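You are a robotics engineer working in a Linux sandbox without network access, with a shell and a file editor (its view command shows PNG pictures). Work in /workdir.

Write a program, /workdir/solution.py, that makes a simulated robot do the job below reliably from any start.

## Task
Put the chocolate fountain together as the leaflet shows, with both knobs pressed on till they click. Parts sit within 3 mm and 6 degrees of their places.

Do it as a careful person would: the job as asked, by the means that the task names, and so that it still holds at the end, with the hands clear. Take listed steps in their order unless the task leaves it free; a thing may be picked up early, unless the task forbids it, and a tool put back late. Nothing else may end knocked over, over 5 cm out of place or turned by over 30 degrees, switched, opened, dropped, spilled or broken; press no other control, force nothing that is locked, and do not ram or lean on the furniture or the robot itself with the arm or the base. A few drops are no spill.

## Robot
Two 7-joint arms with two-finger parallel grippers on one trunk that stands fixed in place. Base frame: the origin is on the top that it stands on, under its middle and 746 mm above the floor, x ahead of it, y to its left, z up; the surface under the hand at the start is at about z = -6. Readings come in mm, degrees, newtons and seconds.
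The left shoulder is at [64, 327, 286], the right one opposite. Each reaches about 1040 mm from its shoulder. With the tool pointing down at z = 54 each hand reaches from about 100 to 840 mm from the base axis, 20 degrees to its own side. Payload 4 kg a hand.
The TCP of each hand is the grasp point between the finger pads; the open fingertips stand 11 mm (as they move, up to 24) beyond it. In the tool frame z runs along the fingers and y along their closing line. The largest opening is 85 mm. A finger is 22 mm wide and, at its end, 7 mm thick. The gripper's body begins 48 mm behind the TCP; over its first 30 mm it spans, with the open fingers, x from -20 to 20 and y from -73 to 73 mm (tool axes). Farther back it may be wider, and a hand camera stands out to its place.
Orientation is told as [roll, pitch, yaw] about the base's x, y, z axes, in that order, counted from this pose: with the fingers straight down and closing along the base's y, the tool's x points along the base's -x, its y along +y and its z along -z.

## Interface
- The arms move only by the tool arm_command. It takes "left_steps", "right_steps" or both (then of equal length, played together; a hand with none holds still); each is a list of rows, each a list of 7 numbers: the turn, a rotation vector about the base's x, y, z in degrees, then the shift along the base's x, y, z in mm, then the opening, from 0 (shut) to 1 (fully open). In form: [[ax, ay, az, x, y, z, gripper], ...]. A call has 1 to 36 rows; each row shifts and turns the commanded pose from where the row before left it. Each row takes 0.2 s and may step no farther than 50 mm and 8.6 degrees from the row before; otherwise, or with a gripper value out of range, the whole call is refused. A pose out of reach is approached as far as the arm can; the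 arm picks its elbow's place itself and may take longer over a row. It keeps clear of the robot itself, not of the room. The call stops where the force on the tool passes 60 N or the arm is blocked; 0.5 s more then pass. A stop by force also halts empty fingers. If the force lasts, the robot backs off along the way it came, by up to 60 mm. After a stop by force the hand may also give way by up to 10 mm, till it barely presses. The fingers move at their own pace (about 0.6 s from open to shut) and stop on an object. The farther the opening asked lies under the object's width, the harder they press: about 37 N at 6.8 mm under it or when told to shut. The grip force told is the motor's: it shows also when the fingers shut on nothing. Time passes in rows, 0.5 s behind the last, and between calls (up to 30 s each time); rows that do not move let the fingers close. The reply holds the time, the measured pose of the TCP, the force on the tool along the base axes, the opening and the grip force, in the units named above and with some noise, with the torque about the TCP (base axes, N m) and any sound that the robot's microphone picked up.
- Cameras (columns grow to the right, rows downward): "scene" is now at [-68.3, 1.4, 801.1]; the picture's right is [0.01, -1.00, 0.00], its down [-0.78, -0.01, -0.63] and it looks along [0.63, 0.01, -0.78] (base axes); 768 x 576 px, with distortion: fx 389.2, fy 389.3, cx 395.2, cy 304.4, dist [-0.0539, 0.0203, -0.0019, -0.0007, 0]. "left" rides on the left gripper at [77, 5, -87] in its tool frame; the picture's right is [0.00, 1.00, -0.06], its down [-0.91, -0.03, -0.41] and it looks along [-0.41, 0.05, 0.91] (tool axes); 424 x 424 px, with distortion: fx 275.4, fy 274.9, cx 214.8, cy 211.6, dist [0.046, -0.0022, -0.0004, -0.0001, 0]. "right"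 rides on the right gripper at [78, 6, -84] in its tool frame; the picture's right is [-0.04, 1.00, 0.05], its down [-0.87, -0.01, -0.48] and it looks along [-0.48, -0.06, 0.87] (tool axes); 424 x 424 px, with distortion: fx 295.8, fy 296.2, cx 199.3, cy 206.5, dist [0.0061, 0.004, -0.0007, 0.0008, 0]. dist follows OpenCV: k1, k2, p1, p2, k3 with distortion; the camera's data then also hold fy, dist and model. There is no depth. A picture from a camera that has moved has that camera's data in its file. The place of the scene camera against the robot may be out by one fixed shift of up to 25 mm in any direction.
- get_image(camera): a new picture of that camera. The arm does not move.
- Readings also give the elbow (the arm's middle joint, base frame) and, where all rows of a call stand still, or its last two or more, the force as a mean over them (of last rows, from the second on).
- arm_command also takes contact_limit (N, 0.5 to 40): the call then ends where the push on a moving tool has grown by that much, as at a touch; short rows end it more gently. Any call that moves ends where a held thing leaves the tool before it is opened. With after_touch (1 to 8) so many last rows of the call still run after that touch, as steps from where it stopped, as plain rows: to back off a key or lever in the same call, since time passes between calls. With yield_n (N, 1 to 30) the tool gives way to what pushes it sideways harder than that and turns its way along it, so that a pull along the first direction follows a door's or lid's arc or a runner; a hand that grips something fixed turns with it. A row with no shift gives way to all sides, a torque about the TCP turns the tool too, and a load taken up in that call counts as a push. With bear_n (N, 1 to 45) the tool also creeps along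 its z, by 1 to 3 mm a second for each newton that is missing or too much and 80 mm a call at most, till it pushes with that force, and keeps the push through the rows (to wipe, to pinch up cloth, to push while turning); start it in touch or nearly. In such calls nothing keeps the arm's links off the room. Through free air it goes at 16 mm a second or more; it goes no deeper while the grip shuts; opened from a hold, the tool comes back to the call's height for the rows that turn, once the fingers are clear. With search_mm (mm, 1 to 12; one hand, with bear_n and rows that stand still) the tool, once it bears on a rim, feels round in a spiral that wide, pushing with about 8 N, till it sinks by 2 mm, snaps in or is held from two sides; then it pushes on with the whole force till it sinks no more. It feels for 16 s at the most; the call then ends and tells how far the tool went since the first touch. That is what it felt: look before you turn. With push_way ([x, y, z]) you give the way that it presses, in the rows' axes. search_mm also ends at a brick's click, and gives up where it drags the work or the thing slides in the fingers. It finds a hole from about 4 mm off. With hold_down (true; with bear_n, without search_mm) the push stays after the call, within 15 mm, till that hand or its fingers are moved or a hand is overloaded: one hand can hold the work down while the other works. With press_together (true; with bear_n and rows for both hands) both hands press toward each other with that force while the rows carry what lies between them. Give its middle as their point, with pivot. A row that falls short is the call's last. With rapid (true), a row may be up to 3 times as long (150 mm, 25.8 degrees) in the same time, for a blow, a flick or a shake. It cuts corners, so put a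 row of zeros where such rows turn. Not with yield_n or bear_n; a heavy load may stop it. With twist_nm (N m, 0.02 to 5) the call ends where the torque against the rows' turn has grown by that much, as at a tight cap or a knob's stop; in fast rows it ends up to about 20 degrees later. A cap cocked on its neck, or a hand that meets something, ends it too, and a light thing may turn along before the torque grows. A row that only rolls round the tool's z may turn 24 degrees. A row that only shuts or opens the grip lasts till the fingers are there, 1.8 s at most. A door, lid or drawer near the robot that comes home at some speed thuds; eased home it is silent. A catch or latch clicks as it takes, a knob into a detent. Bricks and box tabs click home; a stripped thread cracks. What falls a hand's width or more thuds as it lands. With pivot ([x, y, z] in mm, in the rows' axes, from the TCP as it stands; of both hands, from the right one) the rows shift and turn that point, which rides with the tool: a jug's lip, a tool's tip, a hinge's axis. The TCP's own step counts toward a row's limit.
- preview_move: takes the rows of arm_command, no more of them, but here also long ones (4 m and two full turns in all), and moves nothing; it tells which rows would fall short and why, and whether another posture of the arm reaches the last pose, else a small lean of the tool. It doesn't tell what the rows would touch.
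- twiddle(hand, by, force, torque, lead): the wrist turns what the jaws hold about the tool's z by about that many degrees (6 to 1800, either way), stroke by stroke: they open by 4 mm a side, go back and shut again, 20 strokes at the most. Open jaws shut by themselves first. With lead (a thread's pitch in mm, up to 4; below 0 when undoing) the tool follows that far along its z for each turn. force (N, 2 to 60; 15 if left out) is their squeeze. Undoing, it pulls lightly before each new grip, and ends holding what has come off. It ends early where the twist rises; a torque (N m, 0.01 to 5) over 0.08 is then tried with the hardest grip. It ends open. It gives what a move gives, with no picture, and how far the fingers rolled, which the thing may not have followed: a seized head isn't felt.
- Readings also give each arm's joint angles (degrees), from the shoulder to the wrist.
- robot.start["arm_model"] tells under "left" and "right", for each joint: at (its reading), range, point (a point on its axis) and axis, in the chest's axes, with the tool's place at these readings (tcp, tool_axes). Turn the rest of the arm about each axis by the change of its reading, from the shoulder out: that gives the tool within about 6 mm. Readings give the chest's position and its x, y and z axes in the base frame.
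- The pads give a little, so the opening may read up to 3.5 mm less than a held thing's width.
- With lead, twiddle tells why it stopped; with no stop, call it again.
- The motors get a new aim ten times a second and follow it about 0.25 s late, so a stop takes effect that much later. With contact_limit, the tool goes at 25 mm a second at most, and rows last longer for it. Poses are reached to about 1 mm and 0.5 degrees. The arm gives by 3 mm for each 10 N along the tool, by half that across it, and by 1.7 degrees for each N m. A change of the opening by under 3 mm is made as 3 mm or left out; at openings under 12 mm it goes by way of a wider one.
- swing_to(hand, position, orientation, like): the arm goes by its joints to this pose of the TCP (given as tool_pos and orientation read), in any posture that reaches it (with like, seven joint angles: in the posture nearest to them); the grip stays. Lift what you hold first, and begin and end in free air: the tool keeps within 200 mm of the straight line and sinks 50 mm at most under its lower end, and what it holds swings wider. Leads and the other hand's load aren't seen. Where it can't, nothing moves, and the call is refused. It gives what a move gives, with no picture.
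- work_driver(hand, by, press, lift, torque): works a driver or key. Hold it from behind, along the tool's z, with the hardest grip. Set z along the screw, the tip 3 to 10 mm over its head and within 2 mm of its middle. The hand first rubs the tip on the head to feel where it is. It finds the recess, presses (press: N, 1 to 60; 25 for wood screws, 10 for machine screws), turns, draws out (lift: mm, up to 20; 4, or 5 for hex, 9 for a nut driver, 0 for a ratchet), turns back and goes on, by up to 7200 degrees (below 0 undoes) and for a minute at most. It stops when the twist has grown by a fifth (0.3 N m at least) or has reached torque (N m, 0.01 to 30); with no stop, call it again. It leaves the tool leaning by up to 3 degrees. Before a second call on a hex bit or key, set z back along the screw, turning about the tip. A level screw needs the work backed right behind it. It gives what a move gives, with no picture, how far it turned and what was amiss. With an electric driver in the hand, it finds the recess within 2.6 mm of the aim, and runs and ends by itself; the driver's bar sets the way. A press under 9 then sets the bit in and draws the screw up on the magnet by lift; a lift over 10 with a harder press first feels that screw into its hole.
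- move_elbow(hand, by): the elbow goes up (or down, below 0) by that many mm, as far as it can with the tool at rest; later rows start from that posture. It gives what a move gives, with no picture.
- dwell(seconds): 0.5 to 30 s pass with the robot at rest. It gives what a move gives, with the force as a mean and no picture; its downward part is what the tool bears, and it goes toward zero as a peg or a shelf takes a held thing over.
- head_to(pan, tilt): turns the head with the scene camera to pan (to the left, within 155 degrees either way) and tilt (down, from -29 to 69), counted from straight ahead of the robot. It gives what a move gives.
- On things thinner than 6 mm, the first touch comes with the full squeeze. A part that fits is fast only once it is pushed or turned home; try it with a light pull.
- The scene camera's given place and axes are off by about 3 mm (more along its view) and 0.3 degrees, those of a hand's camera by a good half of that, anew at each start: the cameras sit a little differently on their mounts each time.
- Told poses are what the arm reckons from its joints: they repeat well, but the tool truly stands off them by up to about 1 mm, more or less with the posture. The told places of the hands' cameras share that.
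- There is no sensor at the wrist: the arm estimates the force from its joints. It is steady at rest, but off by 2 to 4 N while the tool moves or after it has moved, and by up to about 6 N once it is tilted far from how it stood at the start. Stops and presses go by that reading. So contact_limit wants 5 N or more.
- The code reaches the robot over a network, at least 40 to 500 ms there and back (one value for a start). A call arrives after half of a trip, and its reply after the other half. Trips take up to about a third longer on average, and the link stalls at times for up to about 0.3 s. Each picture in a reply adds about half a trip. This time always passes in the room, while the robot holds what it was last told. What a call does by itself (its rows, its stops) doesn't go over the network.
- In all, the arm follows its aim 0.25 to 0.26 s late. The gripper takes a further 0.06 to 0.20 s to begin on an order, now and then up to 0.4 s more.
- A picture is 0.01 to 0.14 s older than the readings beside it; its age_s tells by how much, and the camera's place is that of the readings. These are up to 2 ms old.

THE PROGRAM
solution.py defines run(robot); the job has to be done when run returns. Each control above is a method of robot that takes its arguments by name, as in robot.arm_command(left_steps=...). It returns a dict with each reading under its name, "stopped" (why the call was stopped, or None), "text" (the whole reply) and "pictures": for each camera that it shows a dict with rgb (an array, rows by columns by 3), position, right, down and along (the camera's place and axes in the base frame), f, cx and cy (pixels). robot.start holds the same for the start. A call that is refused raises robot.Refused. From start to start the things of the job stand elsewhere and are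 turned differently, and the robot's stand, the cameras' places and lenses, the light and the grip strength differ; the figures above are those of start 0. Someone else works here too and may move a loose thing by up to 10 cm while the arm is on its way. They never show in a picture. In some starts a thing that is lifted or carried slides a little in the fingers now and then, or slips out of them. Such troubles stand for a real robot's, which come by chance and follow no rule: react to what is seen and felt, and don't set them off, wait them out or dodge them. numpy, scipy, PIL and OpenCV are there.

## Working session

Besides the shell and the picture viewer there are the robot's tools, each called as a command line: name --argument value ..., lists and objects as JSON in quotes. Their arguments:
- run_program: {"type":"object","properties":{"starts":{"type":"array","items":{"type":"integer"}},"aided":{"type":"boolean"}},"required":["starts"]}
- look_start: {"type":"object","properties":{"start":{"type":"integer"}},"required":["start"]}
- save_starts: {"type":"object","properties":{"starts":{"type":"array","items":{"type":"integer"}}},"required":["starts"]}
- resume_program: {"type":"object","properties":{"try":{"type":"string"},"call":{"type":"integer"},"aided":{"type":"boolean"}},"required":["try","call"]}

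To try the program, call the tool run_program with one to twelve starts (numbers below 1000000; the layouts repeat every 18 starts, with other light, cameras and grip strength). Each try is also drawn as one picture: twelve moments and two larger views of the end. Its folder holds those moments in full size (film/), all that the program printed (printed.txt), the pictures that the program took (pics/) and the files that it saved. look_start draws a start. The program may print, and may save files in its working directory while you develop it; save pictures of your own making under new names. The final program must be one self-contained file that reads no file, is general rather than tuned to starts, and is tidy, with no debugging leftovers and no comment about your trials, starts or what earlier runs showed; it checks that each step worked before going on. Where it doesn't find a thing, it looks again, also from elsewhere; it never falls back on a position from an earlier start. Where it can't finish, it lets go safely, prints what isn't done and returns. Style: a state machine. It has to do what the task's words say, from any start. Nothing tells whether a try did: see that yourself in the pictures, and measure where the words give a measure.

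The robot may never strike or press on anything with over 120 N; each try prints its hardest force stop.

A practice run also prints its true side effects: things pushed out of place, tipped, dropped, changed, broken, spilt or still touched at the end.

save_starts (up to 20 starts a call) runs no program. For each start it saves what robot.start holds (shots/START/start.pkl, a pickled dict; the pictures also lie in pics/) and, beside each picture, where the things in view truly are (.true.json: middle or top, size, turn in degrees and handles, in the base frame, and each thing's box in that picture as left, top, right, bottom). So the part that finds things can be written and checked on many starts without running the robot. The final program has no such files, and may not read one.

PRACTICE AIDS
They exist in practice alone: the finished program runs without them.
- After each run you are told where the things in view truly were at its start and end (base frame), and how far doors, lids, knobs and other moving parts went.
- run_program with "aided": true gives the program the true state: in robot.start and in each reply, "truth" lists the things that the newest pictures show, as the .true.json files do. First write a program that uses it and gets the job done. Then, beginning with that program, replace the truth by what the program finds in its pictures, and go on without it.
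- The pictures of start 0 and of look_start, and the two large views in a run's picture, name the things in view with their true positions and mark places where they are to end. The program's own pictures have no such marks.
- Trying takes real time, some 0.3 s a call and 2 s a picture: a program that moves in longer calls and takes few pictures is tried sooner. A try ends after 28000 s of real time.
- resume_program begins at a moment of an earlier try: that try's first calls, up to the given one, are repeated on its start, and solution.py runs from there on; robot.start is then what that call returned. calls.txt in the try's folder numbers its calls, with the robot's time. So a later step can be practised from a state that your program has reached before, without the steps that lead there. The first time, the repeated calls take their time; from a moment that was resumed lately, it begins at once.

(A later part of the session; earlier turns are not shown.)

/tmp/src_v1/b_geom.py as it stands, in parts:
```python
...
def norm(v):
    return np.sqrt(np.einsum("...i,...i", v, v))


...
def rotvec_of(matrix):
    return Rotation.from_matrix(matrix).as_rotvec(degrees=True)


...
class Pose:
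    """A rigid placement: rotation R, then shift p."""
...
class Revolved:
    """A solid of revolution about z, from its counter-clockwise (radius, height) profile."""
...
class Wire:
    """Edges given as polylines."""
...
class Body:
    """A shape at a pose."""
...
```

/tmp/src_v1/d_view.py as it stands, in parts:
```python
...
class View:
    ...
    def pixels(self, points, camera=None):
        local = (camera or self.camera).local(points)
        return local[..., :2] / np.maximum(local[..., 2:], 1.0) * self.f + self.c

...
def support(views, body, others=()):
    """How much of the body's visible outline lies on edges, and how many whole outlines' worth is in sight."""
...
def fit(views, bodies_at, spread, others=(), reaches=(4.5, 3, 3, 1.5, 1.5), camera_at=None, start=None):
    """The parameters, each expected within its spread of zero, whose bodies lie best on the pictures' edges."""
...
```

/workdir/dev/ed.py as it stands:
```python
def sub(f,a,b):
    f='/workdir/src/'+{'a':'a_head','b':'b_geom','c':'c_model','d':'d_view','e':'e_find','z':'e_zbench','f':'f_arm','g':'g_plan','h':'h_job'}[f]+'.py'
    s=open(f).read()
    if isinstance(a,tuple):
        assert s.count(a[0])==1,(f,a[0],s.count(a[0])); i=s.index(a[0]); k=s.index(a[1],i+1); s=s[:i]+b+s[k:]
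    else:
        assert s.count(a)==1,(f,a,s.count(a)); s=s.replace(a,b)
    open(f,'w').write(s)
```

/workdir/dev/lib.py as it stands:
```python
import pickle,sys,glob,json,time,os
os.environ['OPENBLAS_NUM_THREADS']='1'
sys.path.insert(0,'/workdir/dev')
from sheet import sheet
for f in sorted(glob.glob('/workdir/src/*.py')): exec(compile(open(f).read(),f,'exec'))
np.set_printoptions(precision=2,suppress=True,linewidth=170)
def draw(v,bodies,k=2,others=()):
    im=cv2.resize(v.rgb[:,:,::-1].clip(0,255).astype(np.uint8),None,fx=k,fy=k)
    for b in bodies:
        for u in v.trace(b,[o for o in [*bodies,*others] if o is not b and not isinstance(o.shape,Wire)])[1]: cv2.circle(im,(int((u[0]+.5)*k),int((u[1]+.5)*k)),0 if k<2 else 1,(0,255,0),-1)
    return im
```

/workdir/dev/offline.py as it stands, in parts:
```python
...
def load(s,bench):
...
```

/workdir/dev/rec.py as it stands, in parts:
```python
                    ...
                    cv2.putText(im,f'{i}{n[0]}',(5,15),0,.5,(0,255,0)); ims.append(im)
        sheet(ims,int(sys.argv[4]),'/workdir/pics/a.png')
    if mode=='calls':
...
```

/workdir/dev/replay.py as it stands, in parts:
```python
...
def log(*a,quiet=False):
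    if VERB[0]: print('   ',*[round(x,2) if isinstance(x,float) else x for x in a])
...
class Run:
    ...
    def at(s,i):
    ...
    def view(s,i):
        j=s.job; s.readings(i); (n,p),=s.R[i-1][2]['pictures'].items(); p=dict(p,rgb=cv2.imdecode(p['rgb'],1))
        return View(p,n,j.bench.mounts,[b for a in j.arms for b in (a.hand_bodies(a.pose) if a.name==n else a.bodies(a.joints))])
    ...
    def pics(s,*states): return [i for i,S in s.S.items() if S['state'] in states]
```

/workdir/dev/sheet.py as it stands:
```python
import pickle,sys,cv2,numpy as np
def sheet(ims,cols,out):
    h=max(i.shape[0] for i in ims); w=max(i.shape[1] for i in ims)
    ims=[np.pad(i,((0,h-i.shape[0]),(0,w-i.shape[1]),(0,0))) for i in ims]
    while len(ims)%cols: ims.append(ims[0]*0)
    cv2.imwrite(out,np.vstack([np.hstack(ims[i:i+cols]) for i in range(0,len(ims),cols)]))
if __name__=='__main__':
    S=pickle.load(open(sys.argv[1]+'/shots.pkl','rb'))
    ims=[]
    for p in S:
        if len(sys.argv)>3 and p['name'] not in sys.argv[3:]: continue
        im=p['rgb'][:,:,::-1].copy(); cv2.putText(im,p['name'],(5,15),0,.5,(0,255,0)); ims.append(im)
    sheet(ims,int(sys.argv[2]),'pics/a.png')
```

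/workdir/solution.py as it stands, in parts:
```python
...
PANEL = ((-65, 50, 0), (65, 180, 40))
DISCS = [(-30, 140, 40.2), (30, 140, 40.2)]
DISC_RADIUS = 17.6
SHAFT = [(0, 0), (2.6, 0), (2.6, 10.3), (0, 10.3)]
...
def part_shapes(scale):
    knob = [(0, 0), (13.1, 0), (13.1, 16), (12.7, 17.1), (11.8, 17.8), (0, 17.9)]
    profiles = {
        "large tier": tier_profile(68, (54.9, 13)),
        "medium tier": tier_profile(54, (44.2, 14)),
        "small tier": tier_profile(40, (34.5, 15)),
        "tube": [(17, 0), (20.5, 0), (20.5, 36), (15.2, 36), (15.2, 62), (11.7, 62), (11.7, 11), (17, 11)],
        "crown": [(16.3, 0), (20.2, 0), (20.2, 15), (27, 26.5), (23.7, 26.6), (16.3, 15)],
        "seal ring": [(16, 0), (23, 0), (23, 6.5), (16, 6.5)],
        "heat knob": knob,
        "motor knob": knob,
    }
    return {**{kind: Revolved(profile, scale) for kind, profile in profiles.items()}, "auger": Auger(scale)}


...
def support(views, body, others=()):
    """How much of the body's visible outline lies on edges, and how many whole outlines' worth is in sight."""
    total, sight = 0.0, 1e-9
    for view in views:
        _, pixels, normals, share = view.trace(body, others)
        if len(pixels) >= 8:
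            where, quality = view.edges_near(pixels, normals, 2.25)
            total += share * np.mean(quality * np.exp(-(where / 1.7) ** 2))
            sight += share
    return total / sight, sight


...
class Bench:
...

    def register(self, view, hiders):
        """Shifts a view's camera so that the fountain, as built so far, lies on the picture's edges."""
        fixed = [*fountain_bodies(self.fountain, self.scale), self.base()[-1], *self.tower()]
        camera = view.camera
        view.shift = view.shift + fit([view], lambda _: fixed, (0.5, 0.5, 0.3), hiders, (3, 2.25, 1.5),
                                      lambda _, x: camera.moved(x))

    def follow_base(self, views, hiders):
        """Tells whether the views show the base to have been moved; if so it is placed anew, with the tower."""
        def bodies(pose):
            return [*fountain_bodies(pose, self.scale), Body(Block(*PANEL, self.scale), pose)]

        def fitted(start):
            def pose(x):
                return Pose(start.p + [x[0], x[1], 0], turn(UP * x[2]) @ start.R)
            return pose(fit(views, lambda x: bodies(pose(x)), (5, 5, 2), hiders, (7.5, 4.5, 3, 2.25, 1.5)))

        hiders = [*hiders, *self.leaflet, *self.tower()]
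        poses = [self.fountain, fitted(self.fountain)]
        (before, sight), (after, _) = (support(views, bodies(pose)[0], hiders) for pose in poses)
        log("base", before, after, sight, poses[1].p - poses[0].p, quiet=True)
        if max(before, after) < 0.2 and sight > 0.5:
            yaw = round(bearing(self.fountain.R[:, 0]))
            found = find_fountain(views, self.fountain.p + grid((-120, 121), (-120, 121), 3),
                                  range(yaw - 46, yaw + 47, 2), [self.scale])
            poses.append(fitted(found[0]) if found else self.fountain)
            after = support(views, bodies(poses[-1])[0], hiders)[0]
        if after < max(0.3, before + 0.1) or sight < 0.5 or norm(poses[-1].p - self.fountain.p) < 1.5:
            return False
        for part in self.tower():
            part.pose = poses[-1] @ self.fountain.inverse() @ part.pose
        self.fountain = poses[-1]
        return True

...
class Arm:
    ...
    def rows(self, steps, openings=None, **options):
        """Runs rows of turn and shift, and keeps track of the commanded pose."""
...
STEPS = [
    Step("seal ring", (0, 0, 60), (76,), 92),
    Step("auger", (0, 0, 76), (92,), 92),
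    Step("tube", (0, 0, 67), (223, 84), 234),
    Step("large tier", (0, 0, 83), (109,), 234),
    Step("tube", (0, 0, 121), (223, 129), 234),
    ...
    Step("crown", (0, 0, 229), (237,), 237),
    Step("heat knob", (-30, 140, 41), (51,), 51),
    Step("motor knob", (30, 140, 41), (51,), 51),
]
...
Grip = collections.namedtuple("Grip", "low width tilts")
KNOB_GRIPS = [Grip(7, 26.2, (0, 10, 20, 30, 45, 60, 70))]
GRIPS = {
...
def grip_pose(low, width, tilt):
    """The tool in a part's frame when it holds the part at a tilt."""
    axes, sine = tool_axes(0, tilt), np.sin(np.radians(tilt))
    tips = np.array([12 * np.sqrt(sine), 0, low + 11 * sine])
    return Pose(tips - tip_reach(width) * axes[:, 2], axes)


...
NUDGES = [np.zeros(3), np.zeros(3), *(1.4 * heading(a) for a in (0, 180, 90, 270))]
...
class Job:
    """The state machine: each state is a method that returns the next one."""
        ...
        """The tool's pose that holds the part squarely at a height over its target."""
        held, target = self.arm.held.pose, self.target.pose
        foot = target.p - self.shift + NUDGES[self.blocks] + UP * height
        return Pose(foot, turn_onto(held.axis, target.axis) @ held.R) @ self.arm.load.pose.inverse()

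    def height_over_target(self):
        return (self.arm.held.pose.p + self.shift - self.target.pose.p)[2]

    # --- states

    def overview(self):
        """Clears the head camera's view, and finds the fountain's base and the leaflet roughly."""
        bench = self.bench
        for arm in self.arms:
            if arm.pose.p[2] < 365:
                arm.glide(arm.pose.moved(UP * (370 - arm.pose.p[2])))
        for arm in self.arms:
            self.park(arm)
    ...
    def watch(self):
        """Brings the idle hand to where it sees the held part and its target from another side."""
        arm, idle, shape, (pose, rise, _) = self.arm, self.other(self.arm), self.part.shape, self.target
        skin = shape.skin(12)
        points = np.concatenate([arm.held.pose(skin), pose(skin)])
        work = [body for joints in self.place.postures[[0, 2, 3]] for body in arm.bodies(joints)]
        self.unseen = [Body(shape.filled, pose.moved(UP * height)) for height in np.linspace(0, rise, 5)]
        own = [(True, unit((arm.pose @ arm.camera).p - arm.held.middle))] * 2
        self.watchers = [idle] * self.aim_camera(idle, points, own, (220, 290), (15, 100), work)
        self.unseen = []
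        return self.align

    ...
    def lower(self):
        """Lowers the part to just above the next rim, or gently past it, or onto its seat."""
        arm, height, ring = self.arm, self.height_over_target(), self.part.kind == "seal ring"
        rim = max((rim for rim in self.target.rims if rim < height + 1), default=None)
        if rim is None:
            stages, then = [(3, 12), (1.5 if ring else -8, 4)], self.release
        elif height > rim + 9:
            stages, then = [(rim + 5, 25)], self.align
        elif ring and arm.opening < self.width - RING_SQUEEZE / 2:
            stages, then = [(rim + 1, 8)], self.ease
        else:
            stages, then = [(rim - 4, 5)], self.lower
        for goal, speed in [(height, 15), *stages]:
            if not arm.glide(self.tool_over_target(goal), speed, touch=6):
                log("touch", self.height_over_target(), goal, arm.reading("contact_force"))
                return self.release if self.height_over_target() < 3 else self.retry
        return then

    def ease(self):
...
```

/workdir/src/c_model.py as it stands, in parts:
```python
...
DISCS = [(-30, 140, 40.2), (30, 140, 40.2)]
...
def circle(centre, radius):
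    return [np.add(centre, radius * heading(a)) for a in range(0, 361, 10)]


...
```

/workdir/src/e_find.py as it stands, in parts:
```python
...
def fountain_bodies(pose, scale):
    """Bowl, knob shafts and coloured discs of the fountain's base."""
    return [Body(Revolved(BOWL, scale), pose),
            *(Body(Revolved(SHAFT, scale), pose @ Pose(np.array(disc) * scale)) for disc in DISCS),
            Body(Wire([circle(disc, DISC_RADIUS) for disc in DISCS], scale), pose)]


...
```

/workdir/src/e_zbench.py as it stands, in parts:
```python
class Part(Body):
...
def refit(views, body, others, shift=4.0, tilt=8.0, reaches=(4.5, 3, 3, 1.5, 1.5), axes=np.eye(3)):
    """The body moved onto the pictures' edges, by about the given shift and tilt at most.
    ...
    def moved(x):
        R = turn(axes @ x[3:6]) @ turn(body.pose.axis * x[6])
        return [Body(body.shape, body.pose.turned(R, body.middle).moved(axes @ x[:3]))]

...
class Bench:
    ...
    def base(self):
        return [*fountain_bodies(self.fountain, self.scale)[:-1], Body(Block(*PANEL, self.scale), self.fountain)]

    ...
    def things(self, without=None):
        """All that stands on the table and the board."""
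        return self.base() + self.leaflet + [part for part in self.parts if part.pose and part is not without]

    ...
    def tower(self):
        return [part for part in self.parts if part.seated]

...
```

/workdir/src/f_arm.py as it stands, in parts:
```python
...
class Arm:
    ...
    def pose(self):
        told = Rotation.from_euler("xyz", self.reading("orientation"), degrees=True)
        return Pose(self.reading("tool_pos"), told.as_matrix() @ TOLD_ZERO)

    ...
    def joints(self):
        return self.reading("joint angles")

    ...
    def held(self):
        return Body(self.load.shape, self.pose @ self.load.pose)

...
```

```bash
cd /workdir && python3 dev/rec.py 013_start58 truth 0 'base' | head -5; grep -h ' base ' runs/013_start58/log.txt | cut -c1-70 | paste - - ; cat > /tmp/a.py <<'E'
exec(open('/workdir/dev/replay.py').read())
r=Run('013_start58')
j=r.at(r.pics('grasp')[0]); b=j.bench
print({k:(v.p,rotvec_of(v.R)) for k,v in b.mounts.items()})
F=b.fountain
for i in r.pics('survey')[:17]+[i for i in r.pics('align') if i<270][1::4]+[266,360]:
    if i>70: j=r.at(i)
    b.fountain=F
    v=r.view(i); fixed=[*fountain_bodies(F,b.scale),b.base()[-1]]; cam=v.camera
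    if v.name=='scene': continue
    hid=b.things()[4:]+([j.arm.held] if j.arm.load else [])
    s0=support([v],fixed[0],hid)
    if s0[1]<.4: continue
    x=fit([v],lambda _:fixed,(3,3,3),hid,(6,4.5,3,2.25,1.5),lambda _,x:cam.moved(x))
    v.shift=x; arm=j.arms[v.name=='right']
    print(i,v.name[0],'%.2f %.2f'%(s0[0],support([v],fixed[0],hid)[0]),'world',x.round(1),'cam',(x@cam.R).round(1),'dist',round(norm(cam.p-F.p)),arm.joints.round().astype(int))
E
python3 /tmp/a.py
```

```text
1 chocolate fountain base [591.0, 13.0, 55.0] 0 [9.0, 100.0] 
q[85] base 0.56 0.70 1.39 [0.   0.76 0.  ]	q[89] base 0.47 0.72 1.13 [0.18 1.04 0.  ]
q[102] base 0.57 0.70 1.67 [-0.07  0.83  0.  ]	q[123] base 0.62 0.65 1.66 [-0.39  0.46  0.  ]
q[127] base 0.61 0.65 1.65 [-0.37  0.53  0.  ]	q[137] base 0.64 0.67 1.85 [-0.48  0.38  0.  ]
q[157] base 0.54 0.62 0.64 [-0.96 -0.71  0.  ]	q[161] base 0.54 0.63 0.63 [-0.95 -0.78  0.  ]
q[167] base 0.52 0.50 0.76 [ 0.63 -0.71  0.  ]	q[177] base 0.55 0.59 1.11 [1.26 0.81 0.  ]
q[195] base 0.61 0.72 0.41 [1.56 0.34 0.  ]	q[199] base 0.60 0.62 0.47 [-0.27 -0.41  0.  ]
q[209] base 0.63 0.67 0.72 [-0.42 -0.59  0.  ]	q[226] base 0.51 0.57 0.81 [-0.76 -0.76  0.  ]
q[230] base 0.51 0.56 0.88 [-0.7  -0.74  0.  ]	q[236] base 0.50 0.56 0.88 [-0.46 -0.81  0.  ]
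q[246] base 0.51 0.53 1.10 [-0.25 -0.45  0.  ]	q[266] base 0.29 0.56 0.69 [1.95 1.83 0.  ]
[266] SETBACK in align the fountain's base has been moved	q[275] base 0.44 0.63 0.49 [-0.45  1.2   0.  ]
q[285] base 0.00 0.00 0.00 [0. 0. 0.]	q[293] base 0.32 0.56 0.55 [-2.27 -2.32  0.  ]
[293] SETBACK in align the fountain's base has been moved	q[303] base 0.55 0.60 0.53 [-0.09 -0.6   0.  ]
q[314] base 0.25 0.60 0.05 [ 1.73 -2.07  0.  ]	q[325] base 0.47 0.48 0.28 [ 0.49 -0.27  0.  ]
q[334] base 0.00 0.00 0.00 [0. 0. 0.]	q[360] base 0.33 0.58 1.06 [2.85 2.41 0.  ]
[360] SETBACK in align the fountain's base has been moved	q[372] base 0.00 0.00 0.00 [0. 0. 0.]
{'scene': (array([-5.39,  7.06,  0.64]), array([-0.25, -0.04, -0.16])), 'left': (array([-2.7 ,  0.71, -0.32]), array([0.01, 0.13, 0.15])), 'right': (array([-1.31,  0.62, -0.73]), array([-0.02, -0.06,  0.15]))}
10 l 0.66 0.70 world [ 0.3 -1.   0.2] cam [ 0.9 -0.5 -0.2] dist 413 [ 53  21  -1  89  24  50 -51]
12 l 0.65 0.65 world [-0.  -0.1 -0.3] cam [-0.  -0.1  0.3] dist 364 [ 18  65  -2  11 -10 103 -95]
15 l 0.70 0.71 world [ 0.6  0.2 -0.6] cam [-0.2  0.   0.8] dist 394 [53 44 -3 52 16 85 82]
21 l 0.40 0.49 world [-0.3  0.  -1.4] cam [0.3 0.9 1.1] dist 692 [-62  49  -2  86 -40  91 146]
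27 l 0.68 0.69 world [-0.1 -0.2 -0.4] cam [ 0.1 -0.2  0.4] dist 443 [ -4  25   0  84 -25  70  94]
30 r 0.65 0.70 world [-0.8 -0.5 -0.3] cam [0.3 0.9 0.2] dist 414 [ 34   8  -4 104  14  46 -32]
34 r 0.72 0.75 world [ 0.5  0.1 -0.4] cam [ 0.4 -0.1  0.4] dist 383 [-13  39  -1  85 -52  67 117]
37 r 0.72 0.73 world [-0.3  0.1 -0.4] cam [-0.3 -0.3  0.3] dist 333 [ 38  57   0  25  11 104  59]
43 r 0.56 0.56 world [-0.6 -1.1  0.4] cam [ 0.7  0.6 -1. ] dist 698 [-72  32  25 124 126 -83 -14]
57 r 0.59 0.59 world [0.1 0.3 0.1] cam [-0.2 -0.2  0.1] dist 648 [-80  30   2 125 134 -77 -19]
85 r 0.54 0.74 world [-0.7 -1.3 -0.4] cam [1.4 0.6 0.1] dist 343 [  69   33    1  114   80   57 -141]
123 r 0.57 0.60 world [ 0.5 -0.2 -0.1] cam [0.5 0.  0.1] dist 292 [-38  82 -26 124  82 -69  26]
157 r 0.54 0.67 world [ 1.   1.2 -0.8] cam [1.1 0.2 1.4] dist 428 [-32  60 -26  80 -58  89 133]
167 r 0.51 0.66 world [ 1.   1.2 -0.7] cam [1.1 0.2 1.3] dist 428 [-32  60 -26  80 -58  89 133]
230 r 0.45 0.56 world [ 0.8  1.  -0.3] cam [ 0.8 -0.   1.1] dist 365 [-31  72 -24  79 -59  89 143]
266 l 0.29 0.57 world [-2.  -2.2 -0.3] cam [ 1.9 -0.6  2.3] dist 368 [-26  77 -26  69 -60  87 138]
266 l 0.29 0.57 world [-2.  -2.2 -0.3] cam [ 1.9 -0.6  2.3] dist 368 [-26  77 -26  69 -60  87 138]
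360 l 0.33 0.59 world [-2.6 -2.3 -0.2] cam [ 2.6 -0.9  2.1] dist 395 [-28  71 -23  74 121 -85 -42]
```

```bash
cd /workdir && cat > /tmp/a.py <<'E'
exec(open('/workdir/dev/replay.py').read())
ims=[]
for s,ii in ((55,(397,404,441)),(57,(409,)),(59,(511,)),(63,(450,)),(64,(457,602))):
    r=Run(f'013_start{s}')
    for i in ii:
        i=min(r.pics('align'),key=lambda k:abs(k-i))
        j=r.at(i); b=j.bench; v=r.view(i); part=j.part; v.shift=j.shift
        body=Body(part.shape,j.arm.held.pose.moved(j.shift))
        k=3; im=draw(v,[body,*fountain_bodies(b.fountain,b.scale),b.base()[-1],*b.tower()],k); c=(v.pixels(body.pose.p)*k).astype(int)
        im=im[c[1]-260:c[1]+160,c[0]-210:c[0]+210].copy(); cv2.putText(im,f'{s}/{i}',(5,15),0,.5,(0,255,0)); ims.append(im)
sheet(ims,4,'/workdir/pics/a.png')
E
python3 /tmp/a.py
```

```text
(no output)
```

View /workdir/pics/a.png

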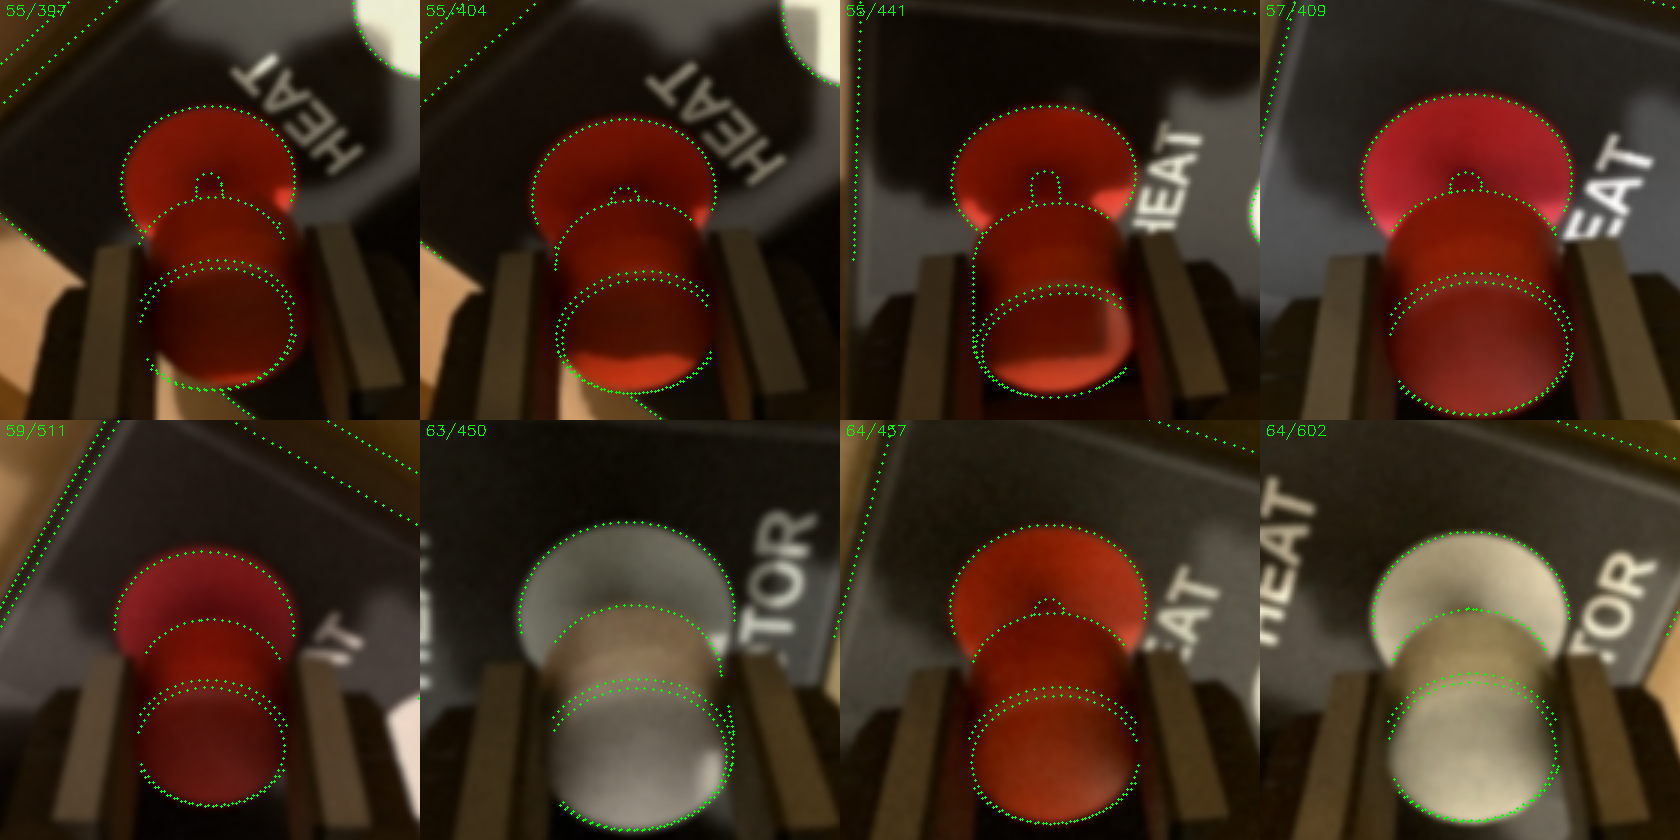

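```bash
cd /workdir && cat > /tmp/a.py <<'E'
exec(open('/workdir/dev/replay.py').read())
for s,a,e in ((55,469,485),(55,522,540),(59,599,618),(62,593,611),(63,472,490),(64,655,675),(65,480,499)):
    r=Run(f'013_start{s}')
    ii=[i for i in r.pics('search') if a<=i<=e]
    j=r.at(ii[0]); b=j.bench; V=[v for v in map(r.view,ii) if v.name!='scene']; sc=b.scale
    T={t['name']:t['size'] for t in r.start['truth']}
    seat=j.seat.pose
    def knob(x):
        R,H,c=13.1+x[3],17.9+x[4],1.5+x[5]
        return [Body(Revolved([(0,0),(R,0),(R,H-c),(R-.3*c,H-.3*c),(R-c,H),(0,H)],sc),seat.moved(x[:3]))]
    # fit by numeric search over the radius and height
    best=max((support(V,refit(V,knob(np.array([0,0,0,dr,dh,0]))[0],b.things(),(1,1,1),1e-3,(2.25,1.5)),b.things())[0],13.1+dr,17.9+dh) for dr in (0,.2,.4,.6,.8) for dh in (-.5,0,.5,1))
    def disc(x): return [Body(Wire([circle((0,0,0),17.6+x[3])],sc),Pose(b.at(d)+x[:3]+x[4]*b.fountain.R[:,0]*np.sign(d[0]))) for d in DISCS]
    x=fit(V,disc,(2,2,2,1,1),b.things()[:1]+b.things()[4:]+knob(np.zeros(6)))
    print(s,round(sc,3),np.array(T['heat knob'])/sc,'knob',np.round(best,2),'disc',x)
E
python3 /tmp/a.py; cat > /tmp/b.py <<'E'
import pickle,re,collections,numpy as np
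D=collections.defaultdict(list)
for s in range(55,67):
    start,R=pickle.load(open(f'/workdir/runs/013_start{s}/rec.pkl','rb'))
    for l in open(f'/workdir/runs/013_start{s}/log.txt'):
        m=re.match(r'\[(\d+)\] (.*)',l)
        if not m: continue
        i,t=int(m[1]),m[2]
        if t.startswith('== plan'): kind,h=re.match(r'== plan (.*?) (left|right)',t).groups()
        if t.startswith('grasp'): i0=i; w0,w=map(float,t.split()[1:3])
        if t.startswith('release'):
            W=np.array([r[h+'_gripper_width'] for k,a,r in R[i0:i] if isinstance(r,dict) and h+'_gripper_width' in r]); D[kind].append((w-w0,W.min()-w,W.max()-w))
for k,v in D.items(): v=np.array(v); print(k,np.percentile(v[:,0],[0,50,100]).round(1),v[:,1].min().round(1),v[:,2].max().round(1))
E
python3 /tmp/b.py
```

```text
seal ring [-11.7 -10.1  -8.2] -0.5 8.2
auger [-0.5 -0.1  0.3] 0.0 0.0
tube [-0.7  0.1  0.8] -0.4 0.0
large tier [-1.7 -0.3  0.1] 0.0 0.0
medium tier [-1.4 -0.3  0.1] -0.4 0.0
small tier [-1.4 -0.2  0.1] -0.5 0.0
crown [-2.  -1.4 -0.4] -0.5 0.0
heat knob [0.1 0.5 0.9] 0.0 0.0
motor knob [0.1 0.5 0.8] 0.0 0.0Traceback (most recent call last):
  File "/tmp/a.py", line 6, in <module>
    T={t['name']:t['size'] for t in r.start['truth']}
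                 ~^^^^^^^^
KeyError: 'size'
```

```bash
cd /workdir && sed -i "s/T={t\['name'\]:t\['size'\] for t in r.start\['truth'\]}/T={t['name']:t.get('size') for k,_,q in r.R[:60] if isinstance(q,dict) for t in q.get('truth') or []}/" /tmp/a.py && python3 /tmp/a.py
```

```text
55 0.972 [26.76 26.76 17.5 ] knob [ 0.58 13.7  17.4 ] disc [-0.75  0.14  0.17  0.09 -0.27]
55 0.972 [26.76 26.76 17.5 ] knob [ 0.68 13.3  17.9 ] disc [-0.86 -0.25  0.12  0.06 -0.34]
59 0.927 [26.97 26.97 18.34] knob [ 0.68 13.5  17.9 ] disc [ 0.06  0.15 -0.33  0.41 -0.22]
62 0.961 [27.06 27.06 17.69] knob [ 0.71 13.1  18.9 ] disc [-0.18 -0.11 -0.09  0.05 -0.22]
63 0.984 [27.45 27.45 18.3 ] knob [ 0.6 13.5 17.4] disc [ 0.44  0.31  0.07  0.2  -0.48]
64 0.958 [27.13 27.13 17.74] knob [ 0.66 13.3  17.9 ] disc [ 0.26  0.33  0.56  0.12 -0.34]
65 0.946 [27.47 27.47 17.96] knob [ 0.64 13.1  18.4 ] disc [ 0.15 -0.06 -0.09  0.14 -0.26]
```

```bash
cd /workdir && cp -r src src_013 && python3 - <<'E'
exec(open('/workdir/dev/ed.py').read())
sub('c','DISCS = [(-30, 140, 40.2), (30, 140, 40.2)]\nDISC_RADIUS = 17.6','DISCS = [(-29.7, 140, 40.2), (29.7, 140, 40.2)]\nDISC_RADIUS = 17.7')
sub('c','knob = [(0, 0), (13.1, 0), (13.1, 16), (12.7, 17.1), (11.8, 17.8), (0, 17.9)]','knob = [(0, 0), (13.4, 0), (13.4, 16), (13, 17.1), (12.1, 17.8), (0, 17.9)]')
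sub('g','(-30, 140, 41)','(-29.7, 140, 41)'); sub('g',' (30, 140, 41)',' (29.7, 140, 41)')
sub('g','Grip(7, 26.2,','Grip(7, 26.8,')
sub('g','''    tips = np.array([12 * np.sqrt(sine), 0, low + 11 * sine])''','''    tips = np.array([12 * np.sqrt(sine), 0, low + 11 * sine + 26 * max(0.0, axes[2, 2])])''')
# registration
sub('z',('    def register(self','    def follow_base'),'''    def register(self, view, seat, hiders, spread):
        """Shifts a view's camera so that the fountain round a seat lies on the picture's edges."""
        fixed = [*fountain_bodies(self.fountain, self.scale), *self.tower()]
        near = [body for body in fixed if norm((body.middle - seat)[:2]) < 80]
        far = [body for body in fixed if body not in near and not isinstance(body.shape, Wire)]
        camera = view.camera
        view.shift = view.shift + fit([view], lambda _: near, spread, [*hiders, *far, self.base()[-1]],
                                      (4.5, 3, 2.25, 1.5), lambda _, x: camera.moved(x))

''')
sub('z','or norm(poses[-1].p - self.fountain.p) < 1.5:','or norm(poses[-1](corners) - self.fountain(corners)).max() < 4.5:')
sub('z','        if after < max(0.3, before + 0.1)','        corners = [(0, 0, 0), *DISCS]\n        if after < max(0.3, before + 0.1)')
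sub('h','''        for view in views:
            self.bench.register(view, [part])
''','''        for view, spread in zip(views, [(0.5, 0.5, 0.3), (1.5, 1.5, 1)]):
            self.bench.register(view, self.seat.pose.p, [part], spread)
''')
# feel
sub('h','''                return self.release if self.height_over_target() < 3 else self.retry
        return then
''','''                return self.release if self.engaged() else self.feel if "knob" in self.part.kind else self.retry
        return then

    def feel(self):
        """Feels with the knob's hole for the shaft that it has come down on."""
        reply = self.arm.rows([np.zeros(6)] * 5, bear_n=8, search_mm=4, push_way=[0, 0, -1])
        self.arm.aim = self.arm.pose
        log("feel", self.height_over_target(), [l for l in reply["text"].split("\\n") if l[:4] not in ("left", "righ", "ches", "head")])
        return self.release if self.engaged() else self.retry
''')
sub('h','''    # --- states
''','''    def engaged(self):
        """Whether the part is so far down that it may be let go."""
        return self.height_over_target() < min(self.target.rims, default=7) - 3.5

    # --- states
''')
sub('h','(220, 290), (15, 100), work)','(220, 290), (15, 88), work)')
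E
cat > /tmp/t.py <<'E'
STEPS_ALL=STEPS
_ch=Job.survey
def survey(self):
    r=_ch(self); self.todo=self.todo[-2:]; return r
Job.survey=survey
NUDGES[0]=np.array([1.5,-1.7,0])
_lo=Job.lower
E
cat src/*.py /tmp/t.py dev/debug.py > solution.py; python3 -c "import solution"
```

```text
(no output)
```

run_program --starts '[55,59,64]' --aided true

```text
start 55: the program ran to its end; ended at 445 s after 168 calls; force stops 0; side effects: none; picture: runs/014_start55/film.png
truly, at the start (base frame, mm): seal ring middle [600.0, 251.0, 8.0]; auger middle [479.0, 111.0, 82.0], turned 85.0 degrees; tower tube middle [711.0, 34.0, 35.0], turned 64.0 degrees; large fountain tier middle [485.0, -364.0, 23.0], turned -148.0 degrees; tower tube middle [761.0, -106.0, 11.0], turned -90.0 degrees; medium fountain tier middle [663.0, -444.0, 23.0], turned -46.0 degrees; tower tube middle [390.0, 169.0, 11.0], turned -98.0 degrees; small fountain tier middle [701.0, -236.0, 23.0], turned -119.0 degrees; fountain crown middle [488.0, -485.0, 18.0], turned -8.0 degrees; heat knob middle [711.0, 200.0, 14.0], turned -20.0 degrees; motor knob middle [696.0, 256.0, 14.0], turned 87.0 degrees; chocolate fountain leaflet middle [267.0, -161.0, 120.0], turned 89.0 degrees; chocolate fountain base middle [546.0, -107.0, 50.0], turned 87.0 degrees; fountain work board middle [564.0, -134.0, 6.0], turned 87.0 degrees
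truly, at the end (base frame, mm): seal ring middle [600.0, 251.0, 8.0]; auger middle [479.0, 111.0, 82.0], turned 85.0 degrees; tower tube middle [711.0, 34.0, 35.0], turned 64.0 degrees; large fountain tier middle [485.0, -364.0, 23.0], turned -148.0 degrees; tower tube middle [761.0, -106.0, 11.0], turned -90.0 degrees; medium fountain tier middle [663.0, -444.0, 23.0], turned -46.0 degrees; tower tube middle [390.0, 169.0, 11.0], turned -98.0 degrees; small fountain tier middle [701.0, -237.0, 23.0], turned -119.0 degrees; fountain crown middle [488.0, -485.0, 18.0], turned -8.0 degrees; heat knob middle [523.0, -6.0, 53.0], turned -48.0 degrees; motor knob middle [581.0, -9.0, 53.0], turned 58.0 degrees; chocolate fountain leaflet middle [267.0, -161.0, 120.0], turned 89.0 degrees
The fountain is put together, and both knobs have clicked.

start 59: the program ran to its end; ended at 345 s after 131 calls; force stops 0; side effects: none; picture: runs/014_start59/film.png
truly, at the start (base frame, mm): seal ring middle [654.0, 307.0, 7.0]; auger middle [469.0, 243.0, 77.0], turned 115.0 degrees; tower tube middle [748.0, 423.0, 20.0], turned 144.0 degrees; large fountain tier middle [496.0, -326.0, 22.0], turned -44.0 degrees; tower tube middle [387.0, 309.0, 9.0], turned 96.0 degrees; medium fountain tier middle [655.0, -347.0, 22.0], turned 164.0 degrees; tower tube middle [599.0, 340.0, 33.0], turned -162.0 degrees; small fountain tier middle [718.0, -65.0, 22.0], turned 129.0 degrees; fountain crown middle [744.0, -191.0, 10.0], turned 150.0 degrees; heat knob middle [605.0, 278.0, 12.0], turned 175.0 degrees; motor knob middle [640.0, 439.0, -1.0], turned -142.0 degrees; chocolate fountain leaflet middle [315.0, 3.0, 128.0], turned 87.0 degrees; chocolate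 fountain base middle [569.0, 59.0, 47.0], turned 90.0 degrees; fountain work board middle [587.0, 33.0, 5.0], turned 90.0 degrees
truly, at the end (base frame, mm): seal ring middle [654.0, 307.0, 7.0]; auger middle [470.0, 243.0, 77.0], turned 115.0 degrees; tower tube middle [748.0, 423.0, 20.0], turned 144.0 degrees; large fountain tier middle [496.0, -326.0, 22.0], turned -44.0 degrees; tower tube middle [387.0, 309.0, 9.0], turned 96.0 degrees; medium fountain tier middle [655.0, -347.0, 22.0], turned 164.0 degrees; tower tube middle [600.0, 340.0, 33.0], turned -162.0 degrees; small fountain tier middle [718.0, -65.0, 22.0], turned 129.0 degrees; fountain crown middle [744.0, -191.0, 10.0], turned 150.0 degrees; heat knob middle [542.0, 154.0, 50.0], turned 161.0 degrees; motor knob middle [597.0, 153.0, 50.0], turned -168.0 degrees
The fountain is put together, and both knobs have clicked.

start 64: the program ran to its end; ended at 311 s after 132 calls; force stops 0; side effects: none; picture: runs/014_start64/film.png
truly, at the start (base frame, mm): seal ring middle [553.0, 242.0, 13.0]; auger middle [445.0, 132.0, 85.0], turned 150.0 degrees; tower tube middle [448.0, 226.0, 39.0], turned 55.0 degrees; large fountain tier middle [472.0, -315.0, 28.0], turned 112.0 degrees; tower tube middle [612.0, 144.0, 39.0], turned -70.0 degrees; medium fountain tier middle [610.0, -486.0, 28.0], turned 54.0 degrees; tower tube middle [669.0, 187.0, 39.0], turned -63.0 degrees; small fountain tier middle [666.0, -305.0, 28.0], turned 152.0 degrees; fountain crown middle [410.0, -473.0, 22.0], turned 28.0 degrees; heat knob middle [697.0, 262.0, 18.0], turned -98.0 degrees; motor knob middle [645.0, 270.0, 18.0], turned -98.0 degrees; chocolate fountain leaflet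 middle [271.0, -182.0, 126.0], turned 85.0 degrees; chocolate fountain base middle [533.0, -82.0, 53.0], turned 87.0 degrees; fountain work board middle [551.0, -109.0, 10.0], turned 87.0 degrees
truly, at the end (base frame, mm): seal ring middle [553.0, 242.0, 13.0]; auger middle [445.0, 132.0, 85.0], turned 150.0 degrees; tower tube middle [448.0, 226.0, 39.0], turned 55.0 degrees; large fountain tier middle [472.0, -315.0, 28.0], turned 112.0 degrees; tower tube middle [612.0, 144.0, 39.0], turned -70.0 degrees; medium fountain tier middle [610.0, -486.0, 28.0], turned 54.0 degrees; tower tube middle [669.0, 187.0, 39.0], turned -63.0 degrees; small fountain tier middle [666.0, -305.0, 28.0], turned 152.0 degrees; fountain crown middle [410.0, -473.0, 22.0], turned 28.0 degrees; heat knob middle [509.0, 18.0, 57.0], turned -127.0 degrees; motor knob middle [567.0, 15.0, 57.0], turned -129.0 degrees; chocolate fountain leaflet middle [271.0, -182.0, 126.0], turned 85.0 degrees
The fountain is put together, and both knobs have clicked.
```

```bash
cd /workdir; for s in 55 59 64; do echo "-- $s"; grep 'feel\|touch\|SETB\|over\|HEARD' runs/014_start$s/log.txt | cut -c1-420; done; python3 - <<'E'
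import pickle
for s in (55,59,64):
    start,R=pickle.load(open(f'/workdir/runs/014_start{s}/rec.pkl','rb'))
    print({(tuple(t['centre']),t.get('yaw')) for k,a,r in R if isinstance(r,dict) for t in r.get('truth') or [] if 'base' in t['name']})
E
```

```text
-- 55
[83] touch 9.80 5.72 [-1.2  0.6  0.7]
[84] feel -0.08 ['clock: 245.0', 'the left tool went since the first touch: [-2.6, 2.1, -9.7]', 'stopped in row 5 (left hand): it sank and bears again, or is held from two sides; the commanded pose is now the measured one']
[89] over heat knob 2 [0.62 0.62 0.62] [-0.01  0.38  0.7 ] 0.45
[101]    HEARD snap
[111] SETBACK in grasp the motor knob is not where it was
[125] over motor knob 4 [0.18 0.18 0.16] [-0.91  1.22 -1.35] 0.57
[147] touch 9.15 5.72 [-1.5 -0.7  0.3]
[148] feel 0.74 ['clock: 394.3', 'the left tool went since the first touch: [-0.3, 1.2, -8.7]', 'stopped in row 5 (left hand): it sank and bears again, or is held from two sides; the commanded pose is now the measured one']
[153] over motor knob 2 [0.61 0.61 0.58] [ 0.22 -0.08  1.36] 0.70
[163]    HEARD snap
-- 59
[71] touch 9.34 5.28 [-0.9 -1.3  1.1]
[72] feel 0.05 ['clock: 215.8', 'the left tool went since the first touch: [-2.4, 1.7, -9.4]', 'stopped in row 5 (left hand): it sank and bears again, or is held from two sides; the commanded pose is now the measured one']
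[77] over heat knob 2 [0.47 0.47 0.33] [-0.25  0.23  0.76] 1.79
[88]    HEARD snap
[112] touch 10.04 5.28 [ 0.8 -1.  -1.7]
[113] feel 2.44 ['clock: 299.8', 'the left tool went since the first touch: [-1.5, 0.7, -7.5]', 'stopped in row 5 (left hand): it sank and bears again, or is held from two sides; the commanded pose is now the measured one']
[118] over motor knob 2 [0.6  0.6  0.41] [0.29 0.07 1.39] 0.66
[127]    HEARD snap
-- 64
[73] touch 9.27 5.59 [0.2 0.4 2.1]
[74] feel 0.17 ['clock: 199.1', 'the left tool went since the first touch: [-2.4, 2.1, -9.2]', 'stopped in row 5 (left hand): it sank and bears again, or is held from two sides; the commanded pose is now the measured one']
[79] over heat knob 2 [0.66 0.66 0.55] [-0.74 -0.05  0.39] 0.91
[89]    HEARD snap
[114] touch 10.51 5.59 [-0.3  1.   0.8]
[115] feel 2.22 ['clock: 276.2', 'the left tool went since the first touch: [-0.8, 0.7, -8.4]', 'stopped in row 5 (left hand): it sank and bears again, or is held from two sides; the commanded pose is now the measured one']
[120] over motor knob 2 [0.56 0.56 0.55] [ 0.31 -0.33  1.46] 0.53
[128]    HEARD snap
{((546.0, -107.0, 50.0), 87.0)}
{((569.0, 59.0, 47.0), 90.0)}
{((533.0, -82.0, 53.0), 87.0)}
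```

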